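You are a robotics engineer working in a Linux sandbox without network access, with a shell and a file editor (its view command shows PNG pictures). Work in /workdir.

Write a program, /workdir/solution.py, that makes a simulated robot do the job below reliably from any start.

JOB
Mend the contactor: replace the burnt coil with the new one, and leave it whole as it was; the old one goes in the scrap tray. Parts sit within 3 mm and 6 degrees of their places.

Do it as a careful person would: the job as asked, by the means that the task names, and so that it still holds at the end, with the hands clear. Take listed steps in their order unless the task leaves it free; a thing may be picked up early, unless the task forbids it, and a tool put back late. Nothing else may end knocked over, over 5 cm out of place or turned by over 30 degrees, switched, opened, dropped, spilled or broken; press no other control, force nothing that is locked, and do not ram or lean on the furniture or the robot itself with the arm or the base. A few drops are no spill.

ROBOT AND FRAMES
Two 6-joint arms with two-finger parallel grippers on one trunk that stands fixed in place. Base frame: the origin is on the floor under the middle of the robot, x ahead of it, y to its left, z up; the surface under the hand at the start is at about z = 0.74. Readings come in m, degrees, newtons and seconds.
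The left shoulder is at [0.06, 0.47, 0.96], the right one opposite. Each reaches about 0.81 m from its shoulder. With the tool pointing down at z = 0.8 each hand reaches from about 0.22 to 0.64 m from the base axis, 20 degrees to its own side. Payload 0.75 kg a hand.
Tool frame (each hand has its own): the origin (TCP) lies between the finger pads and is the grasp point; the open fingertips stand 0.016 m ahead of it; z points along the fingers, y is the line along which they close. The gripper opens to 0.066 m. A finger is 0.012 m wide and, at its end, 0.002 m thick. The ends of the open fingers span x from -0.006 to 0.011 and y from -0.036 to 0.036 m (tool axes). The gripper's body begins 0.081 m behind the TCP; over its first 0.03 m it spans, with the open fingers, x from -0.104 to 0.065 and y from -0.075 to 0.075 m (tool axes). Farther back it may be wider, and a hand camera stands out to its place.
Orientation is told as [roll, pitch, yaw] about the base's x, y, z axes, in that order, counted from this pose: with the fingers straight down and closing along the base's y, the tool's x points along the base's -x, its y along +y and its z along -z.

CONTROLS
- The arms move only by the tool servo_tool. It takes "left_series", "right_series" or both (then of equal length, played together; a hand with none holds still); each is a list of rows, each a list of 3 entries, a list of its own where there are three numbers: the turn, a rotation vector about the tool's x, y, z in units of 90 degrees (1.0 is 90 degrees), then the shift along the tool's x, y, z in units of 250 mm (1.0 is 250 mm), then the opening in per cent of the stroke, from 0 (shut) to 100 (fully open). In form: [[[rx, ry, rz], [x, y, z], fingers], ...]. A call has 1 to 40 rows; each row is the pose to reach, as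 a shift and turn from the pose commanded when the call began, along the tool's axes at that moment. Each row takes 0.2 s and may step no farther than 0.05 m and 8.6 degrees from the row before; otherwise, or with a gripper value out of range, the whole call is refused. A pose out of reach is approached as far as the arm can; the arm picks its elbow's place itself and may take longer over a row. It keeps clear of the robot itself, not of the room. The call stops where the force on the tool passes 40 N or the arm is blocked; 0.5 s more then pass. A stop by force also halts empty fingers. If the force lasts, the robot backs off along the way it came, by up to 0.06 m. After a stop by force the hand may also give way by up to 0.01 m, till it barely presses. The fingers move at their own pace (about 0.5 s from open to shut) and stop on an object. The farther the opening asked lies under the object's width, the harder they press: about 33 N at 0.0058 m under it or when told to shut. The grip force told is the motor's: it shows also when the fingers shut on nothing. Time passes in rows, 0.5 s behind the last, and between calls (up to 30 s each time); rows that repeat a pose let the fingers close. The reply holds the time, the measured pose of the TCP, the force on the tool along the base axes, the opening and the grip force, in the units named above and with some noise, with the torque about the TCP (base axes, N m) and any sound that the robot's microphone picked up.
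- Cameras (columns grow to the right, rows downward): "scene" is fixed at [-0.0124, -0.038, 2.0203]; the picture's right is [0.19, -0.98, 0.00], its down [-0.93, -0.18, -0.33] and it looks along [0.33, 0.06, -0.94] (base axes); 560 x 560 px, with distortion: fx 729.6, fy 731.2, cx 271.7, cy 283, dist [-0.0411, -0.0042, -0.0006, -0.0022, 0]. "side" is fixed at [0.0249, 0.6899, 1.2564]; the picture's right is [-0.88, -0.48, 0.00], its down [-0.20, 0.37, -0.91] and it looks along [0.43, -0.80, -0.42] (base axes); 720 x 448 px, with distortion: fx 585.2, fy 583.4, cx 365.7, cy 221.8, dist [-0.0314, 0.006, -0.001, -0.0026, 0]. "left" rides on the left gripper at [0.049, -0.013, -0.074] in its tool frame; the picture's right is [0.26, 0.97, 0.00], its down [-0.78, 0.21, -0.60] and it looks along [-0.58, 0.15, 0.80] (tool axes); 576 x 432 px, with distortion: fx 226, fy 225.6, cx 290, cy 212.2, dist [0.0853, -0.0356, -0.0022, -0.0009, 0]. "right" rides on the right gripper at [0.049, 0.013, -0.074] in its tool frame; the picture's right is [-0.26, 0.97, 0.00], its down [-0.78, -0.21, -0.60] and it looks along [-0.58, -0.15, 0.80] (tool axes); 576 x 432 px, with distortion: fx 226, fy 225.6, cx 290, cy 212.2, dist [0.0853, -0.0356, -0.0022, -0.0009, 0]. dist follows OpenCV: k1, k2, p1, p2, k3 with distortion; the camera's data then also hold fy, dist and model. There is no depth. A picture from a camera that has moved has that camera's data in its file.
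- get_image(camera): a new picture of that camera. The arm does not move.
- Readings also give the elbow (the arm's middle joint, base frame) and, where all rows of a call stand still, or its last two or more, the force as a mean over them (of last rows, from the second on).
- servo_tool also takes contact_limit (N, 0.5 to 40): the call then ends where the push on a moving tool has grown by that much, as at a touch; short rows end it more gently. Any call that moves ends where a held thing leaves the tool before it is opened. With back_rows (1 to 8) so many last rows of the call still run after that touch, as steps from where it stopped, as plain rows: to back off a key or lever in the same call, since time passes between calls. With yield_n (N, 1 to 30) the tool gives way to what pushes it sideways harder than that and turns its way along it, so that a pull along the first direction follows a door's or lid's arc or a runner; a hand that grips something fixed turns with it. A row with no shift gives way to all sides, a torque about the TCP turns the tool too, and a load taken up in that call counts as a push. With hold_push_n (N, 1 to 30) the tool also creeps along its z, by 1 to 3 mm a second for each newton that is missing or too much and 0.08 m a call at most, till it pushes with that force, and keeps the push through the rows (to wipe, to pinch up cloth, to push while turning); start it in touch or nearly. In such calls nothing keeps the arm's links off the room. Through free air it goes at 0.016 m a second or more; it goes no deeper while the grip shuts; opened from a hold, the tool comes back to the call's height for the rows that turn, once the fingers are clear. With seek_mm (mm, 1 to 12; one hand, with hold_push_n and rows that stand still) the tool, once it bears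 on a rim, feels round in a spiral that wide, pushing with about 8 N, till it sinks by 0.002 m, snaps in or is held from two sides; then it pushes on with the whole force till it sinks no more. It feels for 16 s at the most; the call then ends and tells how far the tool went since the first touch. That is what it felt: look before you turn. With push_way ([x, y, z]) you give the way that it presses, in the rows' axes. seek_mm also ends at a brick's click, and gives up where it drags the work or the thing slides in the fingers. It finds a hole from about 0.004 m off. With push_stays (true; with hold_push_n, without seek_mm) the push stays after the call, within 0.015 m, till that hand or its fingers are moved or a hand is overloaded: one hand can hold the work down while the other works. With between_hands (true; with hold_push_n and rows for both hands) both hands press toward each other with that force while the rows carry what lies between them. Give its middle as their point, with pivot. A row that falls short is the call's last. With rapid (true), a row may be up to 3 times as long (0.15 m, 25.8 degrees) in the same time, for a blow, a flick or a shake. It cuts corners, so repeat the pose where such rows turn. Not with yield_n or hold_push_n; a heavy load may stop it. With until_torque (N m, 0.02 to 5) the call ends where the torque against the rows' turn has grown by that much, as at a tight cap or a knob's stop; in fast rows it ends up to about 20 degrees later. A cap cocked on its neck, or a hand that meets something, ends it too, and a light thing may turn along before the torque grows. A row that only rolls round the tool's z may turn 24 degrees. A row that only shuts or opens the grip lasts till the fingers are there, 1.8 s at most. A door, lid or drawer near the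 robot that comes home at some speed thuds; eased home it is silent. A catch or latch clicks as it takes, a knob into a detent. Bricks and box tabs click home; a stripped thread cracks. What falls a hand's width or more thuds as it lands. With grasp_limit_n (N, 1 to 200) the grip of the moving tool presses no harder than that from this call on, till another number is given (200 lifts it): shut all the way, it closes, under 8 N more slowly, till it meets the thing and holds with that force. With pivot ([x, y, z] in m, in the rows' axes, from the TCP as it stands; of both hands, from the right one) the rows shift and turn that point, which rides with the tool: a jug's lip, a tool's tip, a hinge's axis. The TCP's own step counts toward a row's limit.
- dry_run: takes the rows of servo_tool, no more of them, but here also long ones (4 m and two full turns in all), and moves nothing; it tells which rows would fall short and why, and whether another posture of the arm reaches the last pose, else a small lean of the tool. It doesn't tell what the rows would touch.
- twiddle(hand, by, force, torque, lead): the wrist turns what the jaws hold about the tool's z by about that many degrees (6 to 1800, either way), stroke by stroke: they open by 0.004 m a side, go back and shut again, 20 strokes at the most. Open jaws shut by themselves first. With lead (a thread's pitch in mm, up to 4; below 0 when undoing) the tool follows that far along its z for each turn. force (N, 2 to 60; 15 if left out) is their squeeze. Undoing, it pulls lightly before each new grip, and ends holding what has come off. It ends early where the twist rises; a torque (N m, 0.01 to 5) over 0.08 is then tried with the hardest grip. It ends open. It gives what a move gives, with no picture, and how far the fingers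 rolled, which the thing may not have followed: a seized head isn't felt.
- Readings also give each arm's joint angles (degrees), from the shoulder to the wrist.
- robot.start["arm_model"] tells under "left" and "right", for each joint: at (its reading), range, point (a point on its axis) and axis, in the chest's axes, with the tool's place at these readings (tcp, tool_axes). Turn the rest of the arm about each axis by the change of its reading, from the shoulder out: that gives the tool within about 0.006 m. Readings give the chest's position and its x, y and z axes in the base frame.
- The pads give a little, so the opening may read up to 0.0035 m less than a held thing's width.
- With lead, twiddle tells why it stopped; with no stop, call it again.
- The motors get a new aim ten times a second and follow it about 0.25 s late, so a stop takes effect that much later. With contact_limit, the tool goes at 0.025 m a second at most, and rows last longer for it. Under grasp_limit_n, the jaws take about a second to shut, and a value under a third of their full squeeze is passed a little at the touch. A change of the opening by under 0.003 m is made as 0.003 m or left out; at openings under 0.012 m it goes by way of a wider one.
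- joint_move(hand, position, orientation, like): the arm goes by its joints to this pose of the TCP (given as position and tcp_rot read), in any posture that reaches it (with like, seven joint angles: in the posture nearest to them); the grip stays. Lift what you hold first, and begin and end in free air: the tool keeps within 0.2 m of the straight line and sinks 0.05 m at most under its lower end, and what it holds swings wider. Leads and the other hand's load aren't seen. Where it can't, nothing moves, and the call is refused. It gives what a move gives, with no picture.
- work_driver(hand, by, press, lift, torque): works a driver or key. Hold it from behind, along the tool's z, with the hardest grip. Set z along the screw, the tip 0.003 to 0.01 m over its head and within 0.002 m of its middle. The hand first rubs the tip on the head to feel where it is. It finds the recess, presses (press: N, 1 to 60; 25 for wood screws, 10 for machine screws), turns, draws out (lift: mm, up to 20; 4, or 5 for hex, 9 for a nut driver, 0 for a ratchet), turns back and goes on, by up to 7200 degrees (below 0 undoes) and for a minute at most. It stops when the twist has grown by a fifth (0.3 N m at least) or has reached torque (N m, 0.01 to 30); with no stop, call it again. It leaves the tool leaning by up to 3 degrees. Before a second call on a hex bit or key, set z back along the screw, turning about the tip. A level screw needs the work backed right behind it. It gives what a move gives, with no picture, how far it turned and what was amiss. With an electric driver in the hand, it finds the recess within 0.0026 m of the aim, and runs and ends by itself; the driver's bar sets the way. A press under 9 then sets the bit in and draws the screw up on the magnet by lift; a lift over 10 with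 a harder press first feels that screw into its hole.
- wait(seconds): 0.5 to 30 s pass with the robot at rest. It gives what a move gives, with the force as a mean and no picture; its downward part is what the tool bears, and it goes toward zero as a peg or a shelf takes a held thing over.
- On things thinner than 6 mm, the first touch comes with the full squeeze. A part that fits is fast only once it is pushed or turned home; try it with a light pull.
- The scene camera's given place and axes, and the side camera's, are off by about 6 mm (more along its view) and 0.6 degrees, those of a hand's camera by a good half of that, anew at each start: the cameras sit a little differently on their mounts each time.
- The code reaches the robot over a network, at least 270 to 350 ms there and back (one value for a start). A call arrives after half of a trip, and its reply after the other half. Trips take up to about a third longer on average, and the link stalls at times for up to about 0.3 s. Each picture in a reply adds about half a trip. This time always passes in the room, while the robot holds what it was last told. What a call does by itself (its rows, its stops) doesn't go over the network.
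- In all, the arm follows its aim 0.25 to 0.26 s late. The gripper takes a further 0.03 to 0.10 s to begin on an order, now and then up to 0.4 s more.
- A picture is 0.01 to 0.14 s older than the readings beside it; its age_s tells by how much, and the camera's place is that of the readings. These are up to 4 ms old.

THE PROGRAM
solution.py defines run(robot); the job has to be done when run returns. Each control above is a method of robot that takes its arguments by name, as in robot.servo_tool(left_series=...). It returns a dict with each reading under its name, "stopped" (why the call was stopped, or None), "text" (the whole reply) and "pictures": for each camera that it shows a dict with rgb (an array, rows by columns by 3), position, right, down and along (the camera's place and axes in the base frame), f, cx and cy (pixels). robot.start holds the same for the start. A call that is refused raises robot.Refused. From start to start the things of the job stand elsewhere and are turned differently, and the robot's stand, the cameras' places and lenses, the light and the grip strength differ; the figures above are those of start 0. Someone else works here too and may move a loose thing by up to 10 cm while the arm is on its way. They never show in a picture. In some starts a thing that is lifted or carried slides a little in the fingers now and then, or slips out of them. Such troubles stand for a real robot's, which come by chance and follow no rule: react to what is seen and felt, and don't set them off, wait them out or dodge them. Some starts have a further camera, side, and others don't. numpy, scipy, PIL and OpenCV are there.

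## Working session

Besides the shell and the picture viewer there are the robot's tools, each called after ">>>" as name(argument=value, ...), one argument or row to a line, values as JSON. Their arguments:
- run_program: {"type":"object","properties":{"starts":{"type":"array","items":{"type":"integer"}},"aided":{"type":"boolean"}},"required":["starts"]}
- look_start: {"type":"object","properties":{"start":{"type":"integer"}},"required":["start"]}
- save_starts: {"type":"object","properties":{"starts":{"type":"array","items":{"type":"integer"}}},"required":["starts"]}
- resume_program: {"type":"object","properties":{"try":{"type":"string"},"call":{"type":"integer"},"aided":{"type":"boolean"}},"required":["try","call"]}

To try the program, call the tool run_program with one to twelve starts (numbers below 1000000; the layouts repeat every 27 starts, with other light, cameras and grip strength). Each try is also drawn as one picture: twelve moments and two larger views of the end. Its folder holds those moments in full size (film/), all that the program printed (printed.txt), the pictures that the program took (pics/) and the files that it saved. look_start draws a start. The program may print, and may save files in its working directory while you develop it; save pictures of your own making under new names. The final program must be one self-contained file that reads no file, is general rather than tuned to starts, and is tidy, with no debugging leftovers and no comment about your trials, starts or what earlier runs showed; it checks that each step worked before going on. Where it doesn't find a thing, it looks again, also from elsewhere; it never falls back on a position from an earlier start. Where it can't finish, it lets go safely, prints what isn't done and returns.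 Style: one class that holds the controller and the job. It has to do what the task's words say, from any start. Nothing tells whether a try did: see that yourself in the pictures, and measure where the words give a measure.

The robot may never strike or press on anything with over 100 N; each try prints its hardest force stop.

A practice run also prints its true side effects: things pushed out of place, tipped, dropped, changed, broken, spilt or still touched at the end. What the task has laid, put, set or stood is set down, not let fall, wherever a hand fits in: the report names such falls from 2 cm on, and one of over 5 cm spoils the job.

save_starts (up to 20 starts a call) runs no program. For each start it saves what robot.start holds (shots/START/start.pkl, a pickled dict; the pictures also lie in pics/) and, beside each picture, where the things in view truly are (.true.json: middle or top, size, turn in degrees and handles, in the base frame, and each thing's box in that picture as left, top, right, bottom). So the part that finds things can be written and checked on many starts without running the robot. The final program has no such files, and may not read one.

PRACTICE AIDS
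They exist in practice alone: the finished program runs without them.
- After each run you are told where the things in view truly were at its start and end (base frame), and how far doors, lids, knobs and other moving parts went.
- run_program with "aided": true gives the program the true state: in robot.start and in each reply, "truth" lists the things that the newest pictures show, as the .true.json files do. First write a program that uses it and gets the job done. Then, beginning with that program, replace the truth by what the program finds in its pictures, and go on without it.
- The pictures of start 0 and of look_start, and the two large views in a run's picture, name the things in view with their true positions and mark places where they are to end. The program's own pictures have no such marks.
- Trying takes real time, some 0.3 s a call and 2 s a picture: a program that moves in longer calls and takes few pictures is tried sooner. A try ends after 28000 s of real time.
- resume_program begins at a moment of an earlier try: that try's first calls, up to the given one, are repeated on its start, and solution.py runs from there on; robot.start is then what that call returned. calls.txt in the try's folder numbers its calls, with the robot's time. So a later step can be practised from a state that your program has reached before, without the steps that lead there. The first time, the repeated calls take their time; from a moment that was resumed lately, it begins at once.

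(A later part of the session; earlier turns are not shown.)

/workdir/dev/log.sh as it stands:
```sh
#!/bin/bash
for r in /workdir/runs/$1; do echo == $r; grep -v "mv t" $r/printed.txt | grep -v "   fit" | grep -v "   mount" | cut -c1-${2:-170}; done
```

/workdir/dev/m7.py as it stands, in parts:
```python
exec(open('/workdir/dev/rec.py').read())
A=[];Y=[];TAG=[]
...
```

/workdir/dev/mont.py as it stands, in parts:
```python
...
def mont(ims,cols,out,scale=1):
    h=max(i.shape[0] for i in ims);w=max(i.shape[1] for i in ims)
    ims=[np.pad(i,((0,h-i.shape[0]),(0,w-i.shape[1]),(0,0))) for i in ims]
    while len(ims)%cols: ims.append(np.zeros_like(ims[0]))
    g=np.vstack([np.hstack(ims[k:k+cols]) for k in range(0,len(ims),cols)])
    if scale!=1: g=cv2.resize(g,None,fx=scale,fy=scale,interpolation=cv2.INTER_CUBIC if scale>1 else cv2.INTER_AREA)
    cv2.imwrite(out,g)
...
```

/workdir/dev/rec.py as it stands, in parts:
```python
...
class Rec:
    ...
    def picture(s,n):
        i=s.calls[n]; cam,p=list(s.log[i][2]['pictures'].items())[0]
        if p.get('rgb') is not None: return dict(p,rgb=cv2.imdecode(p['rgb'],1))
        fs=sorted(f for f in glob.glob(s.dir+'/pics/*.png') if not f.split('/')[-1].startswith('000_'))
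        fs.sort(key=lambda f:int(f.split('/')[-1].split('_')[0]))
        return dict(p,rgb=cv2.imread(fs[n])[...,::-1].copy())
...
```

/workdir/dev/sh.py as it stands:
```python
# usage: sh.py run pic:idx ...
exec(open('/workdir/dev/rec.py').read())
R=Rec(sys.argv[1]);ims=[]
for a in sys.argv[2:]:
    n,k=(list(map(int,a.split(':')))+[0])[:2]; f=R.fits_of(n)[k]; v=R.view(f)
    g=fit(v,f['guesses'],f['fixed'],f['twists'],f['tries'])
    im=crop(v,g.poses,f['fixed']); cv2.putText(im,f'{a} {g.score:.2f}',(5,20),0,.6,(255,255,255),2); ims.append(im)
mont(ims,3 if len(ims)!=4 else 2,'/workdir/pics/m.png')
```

```bash
cd /workdir && dev/log.sh '012_start3' 190 | head -150
```

```text
== /workdir/runs/012_start3
t=8 call 3 p1 PLAN cover->aside left final=True from [361.38  24.35 822.16] lean 10 span 0.513 roll 39 to [339.7  202.66 770.16] lean 10 span 0.363 roll 62
  t=32 descend touch=False e=[ 0.47  0.11 -0.62] F=[-1.3, 1.8, 4.6]
  t=34 grip 55.0 F=[-1.0, 2.9, 7.9] skew=[0.28 1.69 0.67] off=[12.15 10.96  3.74]
  t=38 call 14 HEARD pop STOP None F=[2.7, -1.8, 5.4] w=55.0
  t=45 descend touch=True e=[ 0.22 -0.11 24.85] F=[-5.1, 6.5, 20.0]
t=50 call 25 p5 PLAN carrier->aside left final=True from [361.65   3.94 817.03] lean 15 span 0.515 roll 39 to [259.97  82.24 764.03] lean 15 span 0.391 roll 40
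  t=64 descend touch=False e=[-1.12  1.29 -0.37] F=[-7.2, 9.6, 4.3]
  t=69 grip 31.4 F=[-4.0, 5.9, 4.0] skew=[-0.19  1.47  0.42] off=[13.43 10.42  4.46]
  t=73 p7 grip moved [-1.54  0.63  0.38] [-0.02 -0.42  0.16]
  t=77 descend touch=True e=[ 0.61  0.1  31.89] F=[-1.2, 0.4, 4.4]
t=83 call 48 p9 PLAN armature->aside left final=True from [361.65   3.94 810.13] lean 15 span 0.514 roll 38 to [419.97 222.24 764.03] lean 15 span 0.409 roll 76
  t=96 descend touch=False e=[-0.56 -0.13 -0.71] F=[-5.1, 8.3, 4.2]
  t=97 grip 19.5 F=[-2.1, 3.7, 5.5] skew=[-0.1   1.7   0.75] off=[13.08 11.2   3.72]
  t=107 descend touch=True e=[ 2.1  -2.06 25.4 ] F=[-5.7, 4.3, 13.8]
t=113 call 69 p13 PLAN burnt coil->tray right final=True from [361.71  -0.55 782.03] lean 15 span 0.516 roll -44 to [ 365.9  -215.47  774.03] lean 15 span 0.347 roll -11
  t=137 descend touch=False e=[-0.26 -1.71 -1.48] F=[-3.8, -6.5, 5.5]
  t=141 grip 47.3 F=[-0.8, -0.7, 7.4] skew=[-1.62  0.13  3.7 ] off=[12.05  1.64  1.45]
  t=152 descend touch=True e=[ 2.41  0.64 22.89] F=[-5.1, -3.9, 24.3]
t=158 call 94 p17 PLAN new coil->seat right final=True from [ 310.28 -104.21  770.16] lean 10 span 0.411 roll 35 to [361.69   1.03 782.16] lean 10 span 0.531 roll -34
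  t=171 descend touch=False e=[-0.61 -0.18  0.25] F=[-6.2, -7.9, 6.6]
  t=176 grip 47.3 F=[-6.4, -7.7, 4.1] skew=[-1.66 -0.06  3.7 ] off=[12.05  1.64  1.31]
  t=189 p20 entered [ 0.51  1.08 33.39] [ 1.05 -0.18 -0.1 ]
  t=191 descend touch=True e=[ 0.61  0.21 40.18] F=[-8.7, -13.0, 11.1]
  t=226 p26 entered [-0.97 -0.01 32.34] [-1.05  0.28 -0.38]
  t=235 descend touch=True e=[0.77 0.65 8.44] F=[-1.7, -6.8, 15.5]
  t=241 SEATED? new coil [0.64 0.38 0.81] [ 0.11 -0.15  0.03]
t=241 call 163 p28 PLAN armature->seat left final=True from [419.6  219.95 763.77] lean 20 span 0.401 roll 88 to [361.63   5.5  809.87] lean 20 span 0.499 roll 41
  t=262 descend touch=False e=[ 1.53 -0.35  1.83] F=[0.3, -1.1, 5.3]
  t=267 grip 19.5 F=[-2.2, 2.9, 4.5] skew=[-2.1   2.91  0.68] off=[13.08 11.2   1.7 ]
  t=321 p37 entered [-0.2  -0.49 12.04] [ 0.88  0.11 -0.13]
  t=324 descend touch=True e=[ 0.46 -0.65 17.3 ] F=[-3.6, 13.3, 17.9]
  t=326 p38 grip moved [-0.6   0.06 -0.13] [-0.18 -3.84 -0.  ]
  t=355 p42 entered [ 0.24  0.19 12.12] [ 0.64 -0.25 -0.6 ]
  t=358 descend touch=True e=[ 0.46  0.24 16.84] F=[-9.2, 16.5, 15.7]
  t=360 p43 grip moved [-0.71  0.1   0.36] [-0.25 -2.18 -0.2 ]
  t=413 p50 entered [ 0.71 -0.4  10.18] [-1.78 -1.34  0.38]
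  t=417 descend touch=True e=[-0.03  0.6  10.62] F=[1.4, 0.7, 11.4]
  t=423 SEATED? armature [ 1.03 -0.46  3.34] [-2.28 -2.13 -0.33]
t=423 call 317 p52 PLAN armature->seat right final=True from [361.83  -0.05 813.53] lean 13 span 0.520 roll -35 to [361.71  -0.55 810.13] lean 15 span 0.518 roll -39
  t=443 descend touch=False e=[0.55 0.65 0.54] F=[0.4, 2.0, 4.5]
  t=445 grip 19.5 F=[-1.6, -2.3, 5.2] skew=[-2.32  0.26  3.52] off=[13.23  1.55 -0.13]
  t=447 p54 grip moved [ 0.45 -0.04  1.77] [0.12 0.77 0.15]
  t=466 p57 entered [-1.13  0.51 12.4 ] [1.3  0.12 0.67]
  t=469 descend touch=True e=[-0.25  0.9  17.55] F=[-9.9, -13.5, 14.0]
  t=472 p58 grip moved [-1.11 -0.18 -1.28] [ 0.12 -3.28 -0.19]
  t=476 p59 grip moved [ 1.48 -0.15 -2.65] [-0.04  1.94 -0.38]
  t=489 p61 grip moved [-1.04  0.38  1.81] [ 0.13 -3.8   0.71]
  t=495 p62 grip moved [-2.08 -0.48  2.03] [ 0.18 -2.23  0.2 ]
  t=522 p65 entered [-0.    0.3  10.93] [ 1.19 -0.53  0.21]
  t=526 descend touch=True e=[-0.05 -0.67 15.5 ] F=[-6.5, -10.3, 16.6]
  t=528 p66 grip moved [ 0.02  0.14 -0.85] [ 0.12 -4.01  0.06]
  t=547 p69 entered [ 0.27 -0.25 11.09] [-0.54  0.05 -0.27]
  t=549 descend touch=True e=[ 0.59 -0.09 18.39] F=[-8.9, -16.0, 13.3]
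  t=583 p75 entered [-0.87 -1.38  9.5 ] [ 0.04  0.12 -0.35]
  t=587 descend touch=True e=[ 0.    0.08 11.  ] F=[-13.9, -22.8, 8.9]
  t=593 SEATED? armature [-0.34  0.83  4.99] [ 0.52 -0.44  0.36]
t=593 call 461 p77 PLAN armature->seat right final=True from [361.16   1.63 815.25] lean 11 span 0.531 roll -35 to [361.69   1.03 810.26] lean 10 span 0.533 roll -35
  t=604 descend touch=False e=[-0.1  -0.6   1.93] F=[3.0, 3.6, 5.6]
  t=608 grip 19.5 F=[-4.7, -9.4, 3.1] skew=[-1.43  0.71  3.34] off=[13.75  1.17  2.77]
  t=609 p79 grip moved [ 0.25 -0.03  2.6 ] [-0.11  0.76  0.18]
  t=614 p80 grip moved [-0.11 -0.86 -0.53] [-0.11  1.59 -0.52]
  t=626 p82 grip moved [ 0.31  0.12 -1.72] [-0.15 -2.19 -0.26]
  t=633 p83 grip moved [-0.27  0.08  1.28] [ 0.02 -1.92  0.09]
  t=645 p85 grip moved [-0.07 -0.11 -0.85] [-0.12  1.51 -0.04]
  t=659 p86 entered [-1.58 -1.22  7.7 ] [-1.27  1.13 -0.13]
  t=662 descend touch=True e=[ 0.43  0.63 10.  ] F=[-5.2, -6.9, 12.3]
  t=668 SEATED? armature [-0.45  0.4   4.97] [ 0.14  0.09 -0.19]
t=668 call 528 p88 PLAN armature->seat right final=True from [361.27   1.37 815.23] lean 10 span 0.533 roll -35 to [361.69   1.03 810.26] lean 10 span 0.533 roll -35
  t=680 descend touch=False e=[-0.21  0.18  2.13] F=[0.8, 0.4, 5.9]
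  t=684 grip 19.5 F=[-3.1, -5.6, 4.9] skew=[-1.96  0.55  3.42] off=[13.17  1.43  3.87]
  t=686 p90 grip moved [ 0.03 -0.23  0.79] [-0.    1.8   0.19]
  t=698 p92 grip moved [-0.68  0.24  0.7 ] [ 0.07 -1.82  0.3 ]
  t=733 p97 entered [-0.1  -1.14 12.01] [ 0.67 -0.88  0.26]
  t=736 descend touch=True e=[ 0.56 -1.52 16.09] F=[-12.8, -21.8, 15.7]
  t=738 p98 grip moved [-0.54  0.17 -0.33] [-0.04 -3.17 -0.25]
  t=743 p99 grip moved [ 1.19  0.18 -2.11] [-0.08  1.57 -0.1 ]
  t=749 p100 grip moved [-1.57  0.01  2.51] [ 0.02 -2.03  0.38]
  t=755 p101 grip moved [-1.02 -0.37  1.74] [-0.02 -4.12 -0.02]
  t=762 p102 grip moved [ 0.3  -0.09 -1.24] [ 0.    1.96 -0.03]
  t=768 p103 grip moved [-0.57 -0.21  1.8 ] [ 0.03 -2.74  0.28]
  t=770 p103 entered [-0.98 -1.17  8.32] [ 0.68  1.21 -0.3 ]
  t=775 descend touch=True e=[ 1.18 -0.08  9.02] F=[3.7, 7.5, 16.8]
  t=780 SEATED? armature [-0.33  1.06  3.27] [2.52 0.17 0.37]
t=780 call 629 p105 PLAN armature->seat right final=True from [361.44   1.02 813.48] lean 13 span 0.526 roll -37 to [361.69   1.03 810.26] lean 10 span 0.533 roll -35
  t=791 descend touch=False e=[ 0.49  0.04 -0.22] F=[-4.4, -5.5, 4.0]
  t=793 grip 19.5 F=[-2.7, -4.8, 4.3] skew=[-0.45  1.07  3.37] off=[13.56  1.23  2.26]
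  t=794 p107 grip moved [ 0.47 -0.6   1.08] [0.1  2.71 0.22]
  t=807 p109 grip moved [ 0.59  0.   -1.54] [-0.21 -0.4  -0.35]
  t=814 p110 grip moved [-0.18  0.07  1.1 ] [-0.11 -1.74 -0.01]
  t=820 p111 grip moved [ 0.09 -0.16 -0.97] [-0.12  1.55 -0.24]
  t=829 p112 entered [ 0.06  0.67 12.95] [ 0.89 -0.88  0.51]
  t=832 descend touch=True e=[ 0.07  1.89 17.67] F=[-3.7, -7.1, 12.4]
  t=834 p113 grip moved [-4.75  0.04  0.99] [0.01 0.33 0.27]
  t=839 p114 grip moved [ 1.28 -0.78 -1.55] [-0.05  0.9  -0.19]
  t=851 p116 grip moved [ 0.71 -0.06 -1.67] [0.09 1.75 0.04]
  t=879 p120 entered [ 0.49 -0.45 13.17] [ 0.29  0.25 -0.12]
  t=881 descend touch=True e=[ 1.18  0.34 19.26] F=[-5.5, -9.2, 13.7]
  t=884 p121 grip moved [3.35 0.64 0.91] [-0.01 -3.04 -0.02]
  t=894 p123 grip moved [-0.83 -0.15  1.87] [-0.05 -1.23 -0.11]
  t=909 p125 entered [-0.57 -0.68  8.08] [ 1.14 -0.05 -0.08]
  t=913 descend touch=True e=[ 0.43 -0.12  8.07] F=[-6.9, -12.5, 14.9]
  t=919 SEATED? armature [0.43 0.43 2.57] [ 2.31  0.52 -0.07]
t=919 call 755 p127 PLAN carrier->seat left final=True from [257.88  85.19 764.03] lean 15 span 0.386 roll 36 to [361.65   3.94 817.03] lean 15 span 0.515 roll 39
  t=941 descend touch=True e=[ 0.62 -1.15 10.65] F=[-1.1, 1.5, 6.8]
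Moving the carrier: the fingers met something beside the carrier.
t=944 call 767 p129 PLAN carrier->seat left final=True from [256.67  86.85 764.03] lean 15 span 0.384 roll 34 to [361.65   3.94 817.03] lean 15 span 0.515 roll 38
  t=957 descend touch=True e=[-0.74 -0.69 26.51] F=[-1.2, 3.6, 5.4]
Moving the carrier: the fingers met something beside the carrier.
t=960 call 780 p131 PLAN carrier->seat left final=True from [256.62  86.48 764.03] lean 15 span 0.384 roll 34 to [361.65   3.94 817.03] lean 15 span 0.515 roll 38
  t=972 descend touch=True e=[-0.54 -0.45 27.4 ] F=[-0.4, 0.4, 5.3]
Moving the carrier: the fingers met something beside the carrier.
t=976 call 793 p133 PLAN carrier->seat left final=True from [256.53  86.75 764.03] lean 15 span 0.384 roll 34 to [361.65   3.94 817.03] lean 15 span 0.515 roll 38
  t=988 descend touch=True e=[-0.78 -0.9  28.24] F=[-1.1, 0.6, 6.5]
Moving the carrier: the fingers met something beside the carrier.
t=991 call 806 p135 PLAN carrier->seat left final=True from [256.76  86.6  764.03] lean 15 span 0.384 roll 34 to [361.65   3.94 817.03] lean 15 span 0.515 roll 38
  t=1004 descend touch=True e=[ 0.07 -0.21 30.  ] F=[-3.0, 3.7, 4.2]
Moving the carrier: the fingers met something beside the carrier.
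t=1007 call 819 p137 PLAN carrier->seat left final=True from [256.62  86.7  764.03] lean 15 span 0.384 roll 34 to [361.65   3.94 817.03] lean 15 span 0.515 roll 38
  t=1019 descend touch=True e=[-0.88 -0.73 30.76] F=[-4.9, 8.0, 2.5]
Moving the carrier: the fingers met something beside the carrier.
t=1022 call 832 p139 PLAN carrier->seat left final=True from [256.36  86.62 764.03] lean 15 span 0.384 roll 34 to [361.65   3.94 817.03] lean 15 span 0.515 roll 38
  t=1035 descend touch=True e=[ 0.82  0.42 29.91] F=[0.4, 1.0, 5.1]
Moving the carrier: the fingers met something beside the carrier.
t=1038 call 845 p141 PLAN carrier->seat left final=True from [256.66  86.67 764.03] lean 15 span 0.384 roll 34 to [361.65   3.94 817.03] lean 15 span 0.515 roll 38
  t=1050 descend touch=True e=[-0.14 -0.63 27.96] F=[0.2, -0.6, 6.5]
Moving the carrier: the fingers met something beside the carrier.
Not done: carrier to seat, cover to seat
END t 1059.8 calls 859 pics 143 cpu 98
```

```bash
cd /workdir && dev/log.sh '012_start[125]' 150 | grep -v "descend touch=False" | cut -c1-150 | grep -v PLAN | head -170
```

```text
== /workdir/runs/012_start1
  t=40 grip 55.0 F=[-7.0, 3.9, 5.7] skew=[2.24 0.01 1.33] off=[-8.22 26.41  1.53]
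  t=44 call 18 HEARD pop STOP None F=[2.5, -2.2, 4.7] w=55.0
  t=50 descend touch=True e=[ 1.26 -0.39 23.71] F=[-0.7, 2.1, 20.7]
  t=73 grip 31.4 F=[-4.3, 3.4, 3.8] skew=[2.09 0.36 1.36] off=[-8.36 26.25  0.93]
  t=84 descend touch=True e=[ 3.46 -0.49 22.38] F=[-8.4, 0.1, 13.3]
  t=105 grip 19.5 F=[-13.4, 9.0, 2.2] skew=[ 2.17 -0.17  1.49] off=[-8.41 26.39  1.96]
  t=115 descend touch=True e=[ 2.83 -1.34 23.77] F=[-6.9, 3.1, 25.2]
  t=141 grip 47.4 F=[-3.2, 0.0, 8.3] skew=[2.31 0.17 1.3 ] off=[-9.51 27.27  1.69]
  t=153 descend touch=True e=[ 1.12 -1.4  25.23] F=[-4.3, 7.4, 13.2]
  t=188 grip 45.4 F=[-6.6, -9.3, 3.5] skew=[-1.52 -1.41  0.  ] off=[-13.45  24.85  -0.83]
  t=200 descend touch=True e=[ 1.18  1.61 23.83] F=[-18.0, -17.9, 12.1]
  t=226 grip 47.7 F=[-0.3, -2.0, 5.8] skew=[-1.18 -1.85 -0.  ] off=[-13.45  24.85   1.36]
  t=235 descend touch=True e=[ 0.13  3.1  25.52] F=[-10.0, -18.1, 9.5]
  t=266 grip 47.4 F=[0.5, 0.4, 4.5] skew=[ 1.37 -0.95  1.33] off=[-9.51 27.27 -0.09]
  t=294 p31 entered [-0.85  0.56 33.06] [ 0.67  0.05 -0.11]
  t=305 descend touch=True e=[ 0.98 -0.87  9.87] F=[-6.8, 3.2, 18.5]
  t=310 SEATED? new coil [ 0.59 -0.46  1.06] [0.37 0.27 0.03]
  t=328 grip 19.5 F=[4.4, -1.7, 8.4] skew=[3.98 4.27 1.31] off=[-7.78 24.61  5.41]
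  t=332 p35 grip moved [ 1.59  0.81 -2.28] [-0.08  0.49  0.22]
  t=336 p36 grip moved [ 0.68 -0.03 -1.44] [ 0.01  1.48 -0.03]
  t=342 p37 grip moved [-0.46 -0.07  1.29] [ 0.04 -1.88  0.  ]
  t=374 p42 grip moved [ 0.58  0.   -1.58] [ 0.01  2.36 -0.07]
  t=381 p42 entered [-0.16  0.29  8.73] [1.22 0.71 0.19]
  t=385 descend touch=True e=[ 1.71 -0.55  8.46] F=[-0.9, 2.4, 15.7]
  t=391 SEATED? armature [0.05 0.22 2.33] [ 1.16 -0.21  0.04]
  t=407 grip 31.4 F=[-6.2, 1.4, 4.6] skew=[1.68 0.6  1.6 ] off=[-8.05 26.02  1.95]
  t=419 p47 entered [ 0.89 -0.79  7.67] [ 0.06 -0.16 -0.14]
  t=423 descend touch=True e=[ 1.61 -0.42  7.77] F=[-20.7, 10.8, 12.7]
  t=428 SEATED? carrier [ 0.59 -0.24  0.69] [-0.73 -0.3   0.25]
  t=448 grip 55.0 F=[0.8, -2.1, 3.3] skew=[ 1.55 -0.81  1.59] off=[-8.51 26.33  1.01]
  t=459 p52 entered [-0.06  0.56  4.19] [ 0.3  -0.25 -0.11]
  t=462 descend touch=True e=[0.75 0.11 9.59] F=[-11.5, 7.4, 16.5]
  t=468 SEATED? cover [-0.15  0.31  1.55] [ 0.12  0.33 -0.45]
  t=471 grip 0.0 F=[6.4, -3.5, -5.6] skew=[1.97 0.02 1.28] off=[-7.73 26.68  2.07]
  t=484 call 330 HEARD snap STOP None F=[6.1, -3.1, 27.4] w=0.0
END t 492.1 calls 334 pics 54 cpu 52
== /workdir/runs/012_start2
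  t=34 grip 55.1 F=[-1.3, 0.9, 6.1] skew=[ 2.17 -2.98 -3.11] off=[ 2.61 13.65 -3.13]
  t=38 call 15 HEARD pop STOP None F=[3.3, -1.7, 5.9] w=55.1
  t=45 descend touch=True e=[ 1.76 -2.25 22.15] F=[-4.1, 1.5, 21.5]
  t=70 grip 31.2 F=[6.8, -4.7, 7.1] skew=[ 2.38 -3.26 -3.13] off=[ 2.5  13.58 -2.46]
  t=80 descend touch=True e=[ 1.87 -0.9  22.79] F=[-8.8, 3.9, 18.5]
  t=101 grip 19.4 F=[-3.3, 3.1, 4.5] skew=[ 2.62 -3.49 -2.98] off=[ 1.64 13.3  -2.87]
  t=111 descend touch=True e=[ 2.98 -4.08 24.26] F=[-1.0, 0.1, 15.5]
  t=136 grip 47.3 F=[-2.1, 2.2, 5.6] skew=[ 2.47 -2.93 -3.3 ] off=[-0.68 14.9  -5.27]
  t=146 descend touch=True e=[ 0.91 -2.07 24.25] F=[-7.2, 13.4, 12.7]
  t=183 grip 47.3 F=[-0.1, -3.3, 6.7] skew=[ 0.62 -1.2  -0.01] off=[ 4.66 20.43  3.36]
  t=193 descend touch=True e=[ 1.21  1.14 22.59] F=[-4.6, -5.8, 14.8]
  t=222 grip 47.3 F=[1.2, -1.0, 7.5] skew=[ 1.64 -3.33 -3.27] off=[-0.68 14.9  -4.37]
  t=256 p27 entered [-1.13  0.97 34.28] [-0.44  0.32 -0.33]
  t=266 descend touch=True e=[ 1.08 -0.78  9.44] F=[-10.5, 7.7, 17.5]
  t=271 SEATED? new coil [ 0.91 -0.97  1.42] [-0.24 -0.56 -0.24]
  t=297 grip 19.6 F=[-1.8, 6.1, 4.5] skew=[ 3.23  1.93 -3.48] off=[ 3.02 11.24 -0.69]
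  t=302 p32 grip moved [ 1.53 -0.01 -1.52] [-0.12  0.84  0.26]
  t=309 p34 entered [-0.26  0.63  9.61] [ 0.79 -0.05  0.03]
  t=314 descend touch=True e=[ 1.22 -0.89  8.89] F=[-12.7, 13.4, 13.3]
  t=319 SEATED? armature [ 1.07 -1.85  0.52] [ 0.8  -0.66 -0.26]
  t=333 grip 31.4 F=[-4.8, 3.7, 6.4] skew=[ 2.27 -2.11 -2.84] off=[ 2.81 13.34 -2.03]
  t=345 p39 entered [-0.94  0.9   7.9 ] [ 0.27 -0.19  0.15]
  t=349 descend touch=True e=[ 0.88 -1.81  8.29] F=[-10.4, 8.0, 7.5]
  t=355 SEATED? carrier [ 0.43 -1.32  1.17] [ 0.09 -0.1  -0.11]
  t=371 grip 55.2 F=[-0.9, 0.8, 6.7] skew=[ 1.67 -3.59 -2.86] off=[ 2.95 12.76 -1.56]
  t=388 p45 entered [-0.16  0.77  5.89] [ 0.49 -0.85  0.13]
  t=391 descend touch=True e=[-0.16 -0.39 10.57] F=[-6.7, 6.9, 15.4]
  t=397 SEATED? cover [-0.26  0.17  1.59] [-0.55  0.21 -0.48]
  t=400 grip 0.0 F=[1.4, -0.2, -7.7] skew=[ 2.09 -3.34 -3.24] off=[ 3.49 13.52 -1.16]
  t=407 call 274 HEARD snap STOP None F=[1.5, 0.5, 20.7] w=0.0
END t 415.3 calls 278 pics 47 cpu 51
== /workdir/runs/012_start5
  t=36 grip 55.2 F=[-6.1, 6.9, 3.9] skew=[-1.65  2.76  1.23] off=[ 7.31 21.37  6.55]
  t=40 call 17 HEARD pop STOP None F=[2.5, -1.1, 3.6] w=55.2
  t=46 descend touch=True e=[ 0.65 -0.93 25.93] F=[-2.1, 1.7, 14.7]
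  t=66 grip 31.5 F=[-10.9, 12.3, 3.7] skew=[-2.07  2.71  1.25] off=[ 8.51 21.75  7.48]
  t=70 p7 grip moved [1.84 0.18 4.15] [0.03 0.03 0.15]
  t=75 descend touch=True e=[ 1.64 -1.49 25.97] F=[-4.2, 4.9, 19.9]
  t=94 grip 19.6 F=[-12.8, 13.5, 2.9] skew=[-1.98  2.77  1.33] off=[ 8.38 21.88  6.02]
  t=105 descend touch=True e=[ 1.17 -3.38 23.83] F=[-2.9, 5.9, 10.9]
  t=129 grip 47.4 F=[4.3, -4.1, 5.8] skew=[-1.65  2.73  1.85] off=[ 9.53 22.83  6.21]
  t=138 descend touch=True e=[ 0.26 -1.95 24.83] F=[-2.8, 5.0, 14.2]
  t=170 grip 47.4 F=[-1.3, -3.0, 5.5] skew=[-0.17 -0.71 -0.  ] off=[ 6.21 14.65  0.03]
  t=174 p19 grip moved [ 1.49 -0.44  6.29] [-0.02 -0.68 -0.24]
  t=180 descend touch=True e=[ 0.5   1.35 23.78] F=[-5.6, -3.0, 16.7]
  t=218 grip 47.6 F=[-6.6, 7.3, 4.3] skew=[-2.64  3.4   1.83] off=[ 9.53 22.83  7.51]
  t=238 p26 entered [-0.83  1.11 29.63] [ 0.61  0.94 -0.23]
  t=247 descend touch=True e=[ 0.44 -0.19  8.87] F=[-6.3, 8.1, 15.5]
  t=252 SEATED? new coil [-1.02 -0.31  0.73] [-0.26  0.83 -0.11]
  t=267 grip 19.6 F=[-5.0, 12.3, 4.0] skew=[-1.9   4.43  1.36] off=[ 8.5  21.4   5.27]
  t=276 p32 grip moved [-0.65  0.85  2.1 ] [-0.03 -2.18  0.24]
  t=282 p33 grip moved [ 1.01 -0.78 -1.76] [ 0.2   1.1  -0.06]
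  t=290 p34 entered [ 0.18  1.21 12.35] [-0.44 -1.4   0.56]
  t=292 descend touch=True e=[ 1.39  1.09 18.74] F=[-14.7, 18.0, 14.0]
  t=301 p37 entered [-1.07  0.8  12.  ] [ 0.42  0.6  -0.06]
  t=303 descend touch=True e=[ 2.57  0.63 19.31] F=[-12.8, 16.6, 11.5]
  t=321 p41 entered [ 2.11 -0.31 11.7 ] [-0.85 -0.65  0.33]
  t=323 descend touch=True e=[ 2.03  0.75 18.37] F=[-14.3, 16.9, 6.9]
  t=348 p46 entered [ 1.05 -0.32 12.29] [-0.48  0.15  0.43]
  t=350 descend touch=True e=[ 1.8   0.88 18.28] F=[-0.7, 4.4, 12.8]
  t=361 p49 grip moved [-1.19  0.17  2.03] [-0.16 -1.81  0.13]
  t=378 p52 entered [ 0.46  0.49 11.12] [ 0.27  0.38 -0.1 ]
  t=381 descend touch=True e=[ 0.71  0.18 15.73] F=[-10.5, 10.0, 14.3]
  t=386 p54 grip moved [-1.6   0.52  1.91] [ 0.03 -0.48  0.27]
  t=394 p55 entered [-1.11  0.5   8.85] [-1.05  0.57 -0.08]
  t=398 descend touch=True e=[ 0.53 -0.25  8.42] F=[-3.5, 5.4, 15.2]
  t=404 SEATED? armature [ 0.88 -1.08  1.63] [-1.44 -0.55 -0.22]
  t=423 grip 31.3 F=[-3.6, 2.5, 4.3] skew=[-1.82  2.31  0.93] off=[ 7.27 22.49  5.92]
  t=426 call 317 HEARD None STOP stopped in row 9 (left hand): the held thing left the tool; the commanded pose is now the measured one F=[3.9, -1.8, 
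Moving the carrier: the carrier left the fingers.
  t=449 grip 31.5 F=[0.8, 0.0, 5.0] skew=[-3.1   2.93  0.91] off=[ 7.27 22.49  6.64]
  t=504 p69 entered [-1.16  0.87 10.35] [-0.96 -1.26 -0.56]
  t=508 descend touch=True e=[ 2.05 -2.14 11.47] F=[-1.5, 2.5, 13.5]
  t=513 SEATED? carrier [ 0.7  -1.99  2.  ] [  1.17  -0.78 179.97]
  t=535 grip 55.2 F=[-8.6, 3.8, 3.2] skew=[-2.45  1.29  0.99] off=[ 8.15 20.35  5.06]
  t=540 p73 grip moved [-0.93  0.94  0.39] [0.1  2.27 0.37]
  t=585 p80 entered [-0.69  0.21  4.85] [ 0.15 -0.51  0.2 ]
  t=588 descend touch=True e=[ 0.36  0.42 10.22] F=[-5.8, 11.7, 17.6]
  t=593 SEATED? cover [-0.15  0.49  2.42] [-0.51  0.33 -0.1 ]
  t=596 grip 0.0 F=[8.5, -8.6, -5.1] skew=[-2.29  2.64  1.32] off=[ 7.33 22.49  7.7 ]
  t=611 call 460 HEARD snap STOP None F=[-2.5, 5.5, 24.7] w=0.0
END t 620.1 calls 464 pics 82 cpu 73
```

```bash
cd /workdir && grep -n "fit p\(1[0-2]\|2[89]\|3[0-8]\) " runs/012_start3/printed.txt | cut -c1-170; python3 dev/sh.py 012_start3 10:0 11:0 12:0 29:0 37:0 37:1
```

```text
65:   fit p10 ['base', 'armature', 'burnt coil'] s=0.73 n=1046 u=0.7 d=[-0.27 -0.03  1.23] r=[ 0.11 -0.02 -0.17]
73:   fit p11 ['armature'] s=0.60 n=157 u=0.6 d=[0.08 0.75 0.46] r=[ 1.13  0.13 -0.03]
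81:   fit p12 ['armature'] s=0.84 n=258 u=1.4 d=[ 3.23 -3.   -1.45] r=[ 0.77 -3.27  0.91]
192:   fit p28 ['armature'] s=0.72 n=236 u=1.1 d=[-1.75  0.96  1.19] r=[ 0.57  0.93 -0.56]
195:   fit p29 ['armature'] s=0.63 n=256 u=1.5 d=[0.4  1.13 1.92] r=[0.65 1.13 0.57]
205:   fit p30 ['armature'] s=0.84 n=152 u=1.0 d=[-0.51  0.65 -0.07] r=[-0.49  0.06  0.28]
206:   fit p30 ['base', 'new coil'] s=0.82 n=633 u=1.0 d=[-1.54 -2.13 -2.23] r=[-1.81  1.42  0.1 ]
209:   fit p31 ['armature'] s=0.75 n=152 u=0.2 d=[-0.01  0.06  0.1 ] r=[0.07 0.05 0.09]
210:   fit p31 ['base', 'new coil'] s=0.83 n=666 u=0.4 d=[-0.46  0.19 -0.06] r=[-0.05  0.11 -0.06]
216:   fit p32 ['armature'] s=0.75 n=154 u=0.3 d=[ 0.11 -0.29 -0.16] r=[-0.21 -0.08  0.11]
217:   fit p32 ['base', 'new coil'] s=0.80 n=662 u=0.7 d=[-0.02  0.83 -1.1 ] r=[ 0.17 -0.01  0.07]
223:   fit p33 ['armature'] s=0.82 n=153 u=0.5 d=[ 0.01  0.73 -0.01] r=[-0.61 -0.04 -0.09]
224:   fit p33 ['base', 'new coil'] s=0.82 n=645 u=1.0 d=[ 0.67 -0.78  0.77] r=[-0.01 -0.11  0.03]
230:   fit p34 ['armature'] s=0.83 n=154 u=0.6 d=[-0.02 -0.53  0.07] r=[ 0.85 -0.07  0.18]
231:   fit p34 ['base', 'new coil'] s=0.83 n=633 u=0.7 d=[-0.   -0.14  1.12] r=[-0.14 -0.01 -0.01]
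237:   fit p35 ['armature'] s=0.75 n=152 u=0.2 d=[-0.02  0.03 -0.  ] r=[-0.11 -0.07 -0.07]
238:   fit p35 ['base', 'new coil'] s=0.82 n=638 u=0.6 d=[-0.11 -0.2  -0.68] r=[-0.04  0.05 -0.05]
244:   fit p36 ['armature'] s=0.80 n=154 u=0.3 d=[ 0.1  -0.27 -0.16] r=[-0.08 -0.08  0.07]
245:   fit p36 ['base', 'new coil'] s=0.81 n=661 u=0.7 d=[ 0.32 -0.56  0.56] r=[-0.06 -0.07  0.03]
251:   fit p37 ['armature'] s=0.80 n=154 u=0.1 d=[-0.04  0.23 -0.01] r=[0.06 0.04 0.02]
252:   fit p37 ['base', 'new coil'] s=0.80 n=685 u=1.0 d=[-0.53  0.76 -1.25] r=[0.27 0.1  0.02]
265:   fit p38 ['armature'] s=0.82 n=151 u=1.6 d=[0.03 0.02 0.31] r=[-3.83 -0.22  0.  ]
267:   fit p38 ['base', 'new coil'] s=0.82 n=678 u=0.6 d=[ 0.24 -0.32  0.59] r=[-0.16 -0.14  0.  ]
```

View /workdir/pics/m.png

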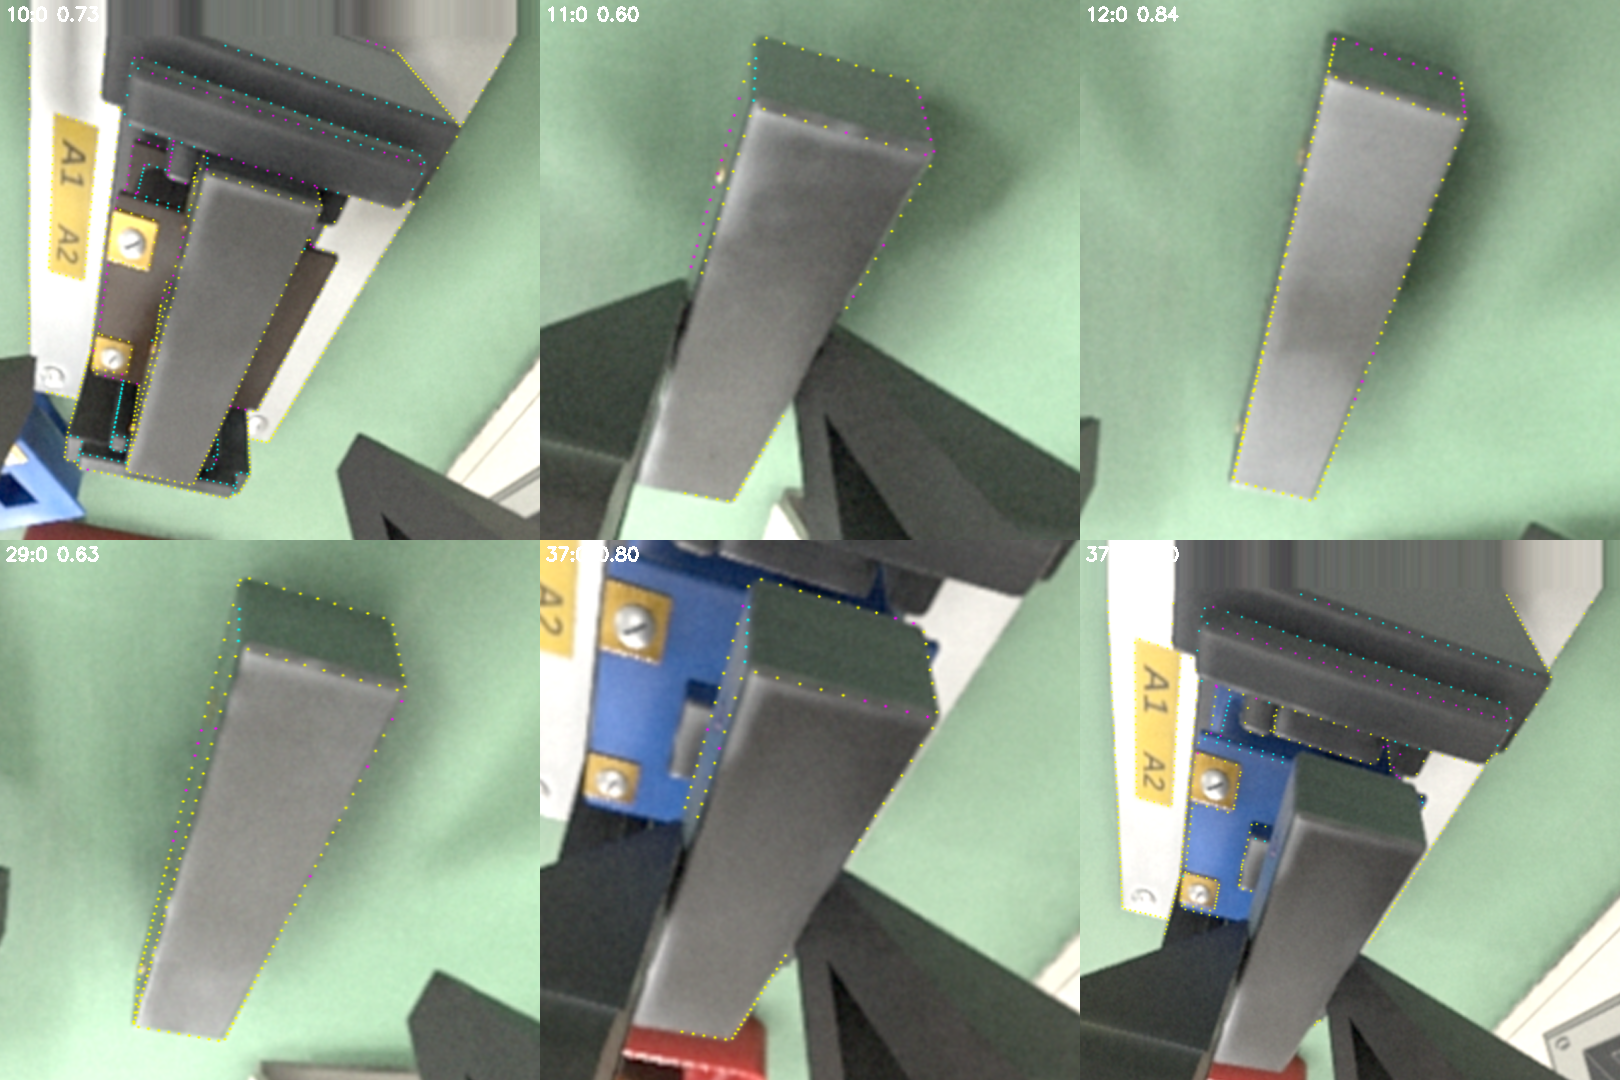

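```bash
cd /workdir && cat dev/mont.py; cat > dev/full.py <<'E'
# usage: full.py run:pic ...
exec(open('/workdir/dev/rec.py').read())
ims=[];C={}
for a in sys.argv[1:]:
    r,n=a.split(':');R=C.setdefault(r,Rec(r));im=R.picture(int(n))['rgb'][...,::-1].copy();im=cv2.resize(im,(576,432));cv2.putText(im,a,(5,20),0,.6,(0,0,255),2);ims.append(im)
mont(ims,3,'/workdir/pics/m.png')
E
for s in 1 2 5; do grep -n "PLAN armature->seat" runs/012_start$s/printed.txt | head -1; done; python3 dev/full.py 012_start3:28 012_start3:29 012_start1:33 012_start1:34 012_start2:29 012_start2:30 012_start5:28 012_start5:29 012_start5:30
```

```text
import sys,cv2,numpy as np
def mont(ims,cols,out,scale=1):
    h=max(i.shape[0] for i in ims);w=max(i.shape[1] for i in ims)
    ims=[np.pad(i,((0,h-i.shape[0]),(0,w-i.shape[1]),(0,0))) for i in ims]
    while len(ims)%cols: ims.append(np.zeros_like(ims[0]))
    g=np.vstack([np.hstack(ims[k:k+cols]) for k in range(0,len(ims),cols)])
    if scale!=1: g=cv2.resize(g,None,fx=scale,fy=scale,interpolation=cv2.INTER_CUBIC if scale>1 else cv2.INTER_AREA)
    cv2.imwrite(out,g)
if __name__=='__main__':
    mont([cv2.imread(f) for f in sys.argv[3:]],int(sys.argv[1]),'/workdir/pics/m.png',float(sys.argv[2]))
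224:t=310 call 202 p33 PLAN armature->seat left final=True from [381.43 355.67 764.  ] lean -0 span 0.341 roll 73 to [490.65 216.42 810.1 ] lean -0 span 0.503 roll 61
216:t=271 call 180 p29 PLAN armature->seat left final=True from [261.92  55.36 764.16] lean 10 span 0.431 roll 36 to [454.21 112.2  810.26] lean 10 span 0.512 roll 54
188:t=252 call 161 p28 PLAN armature->seat left final=True from [301.93 -40.78 763.77] lean 20 span 0.503 roll 31 to [456.37  65.19 809.87] lean 20 span 0.521 roll 56
```

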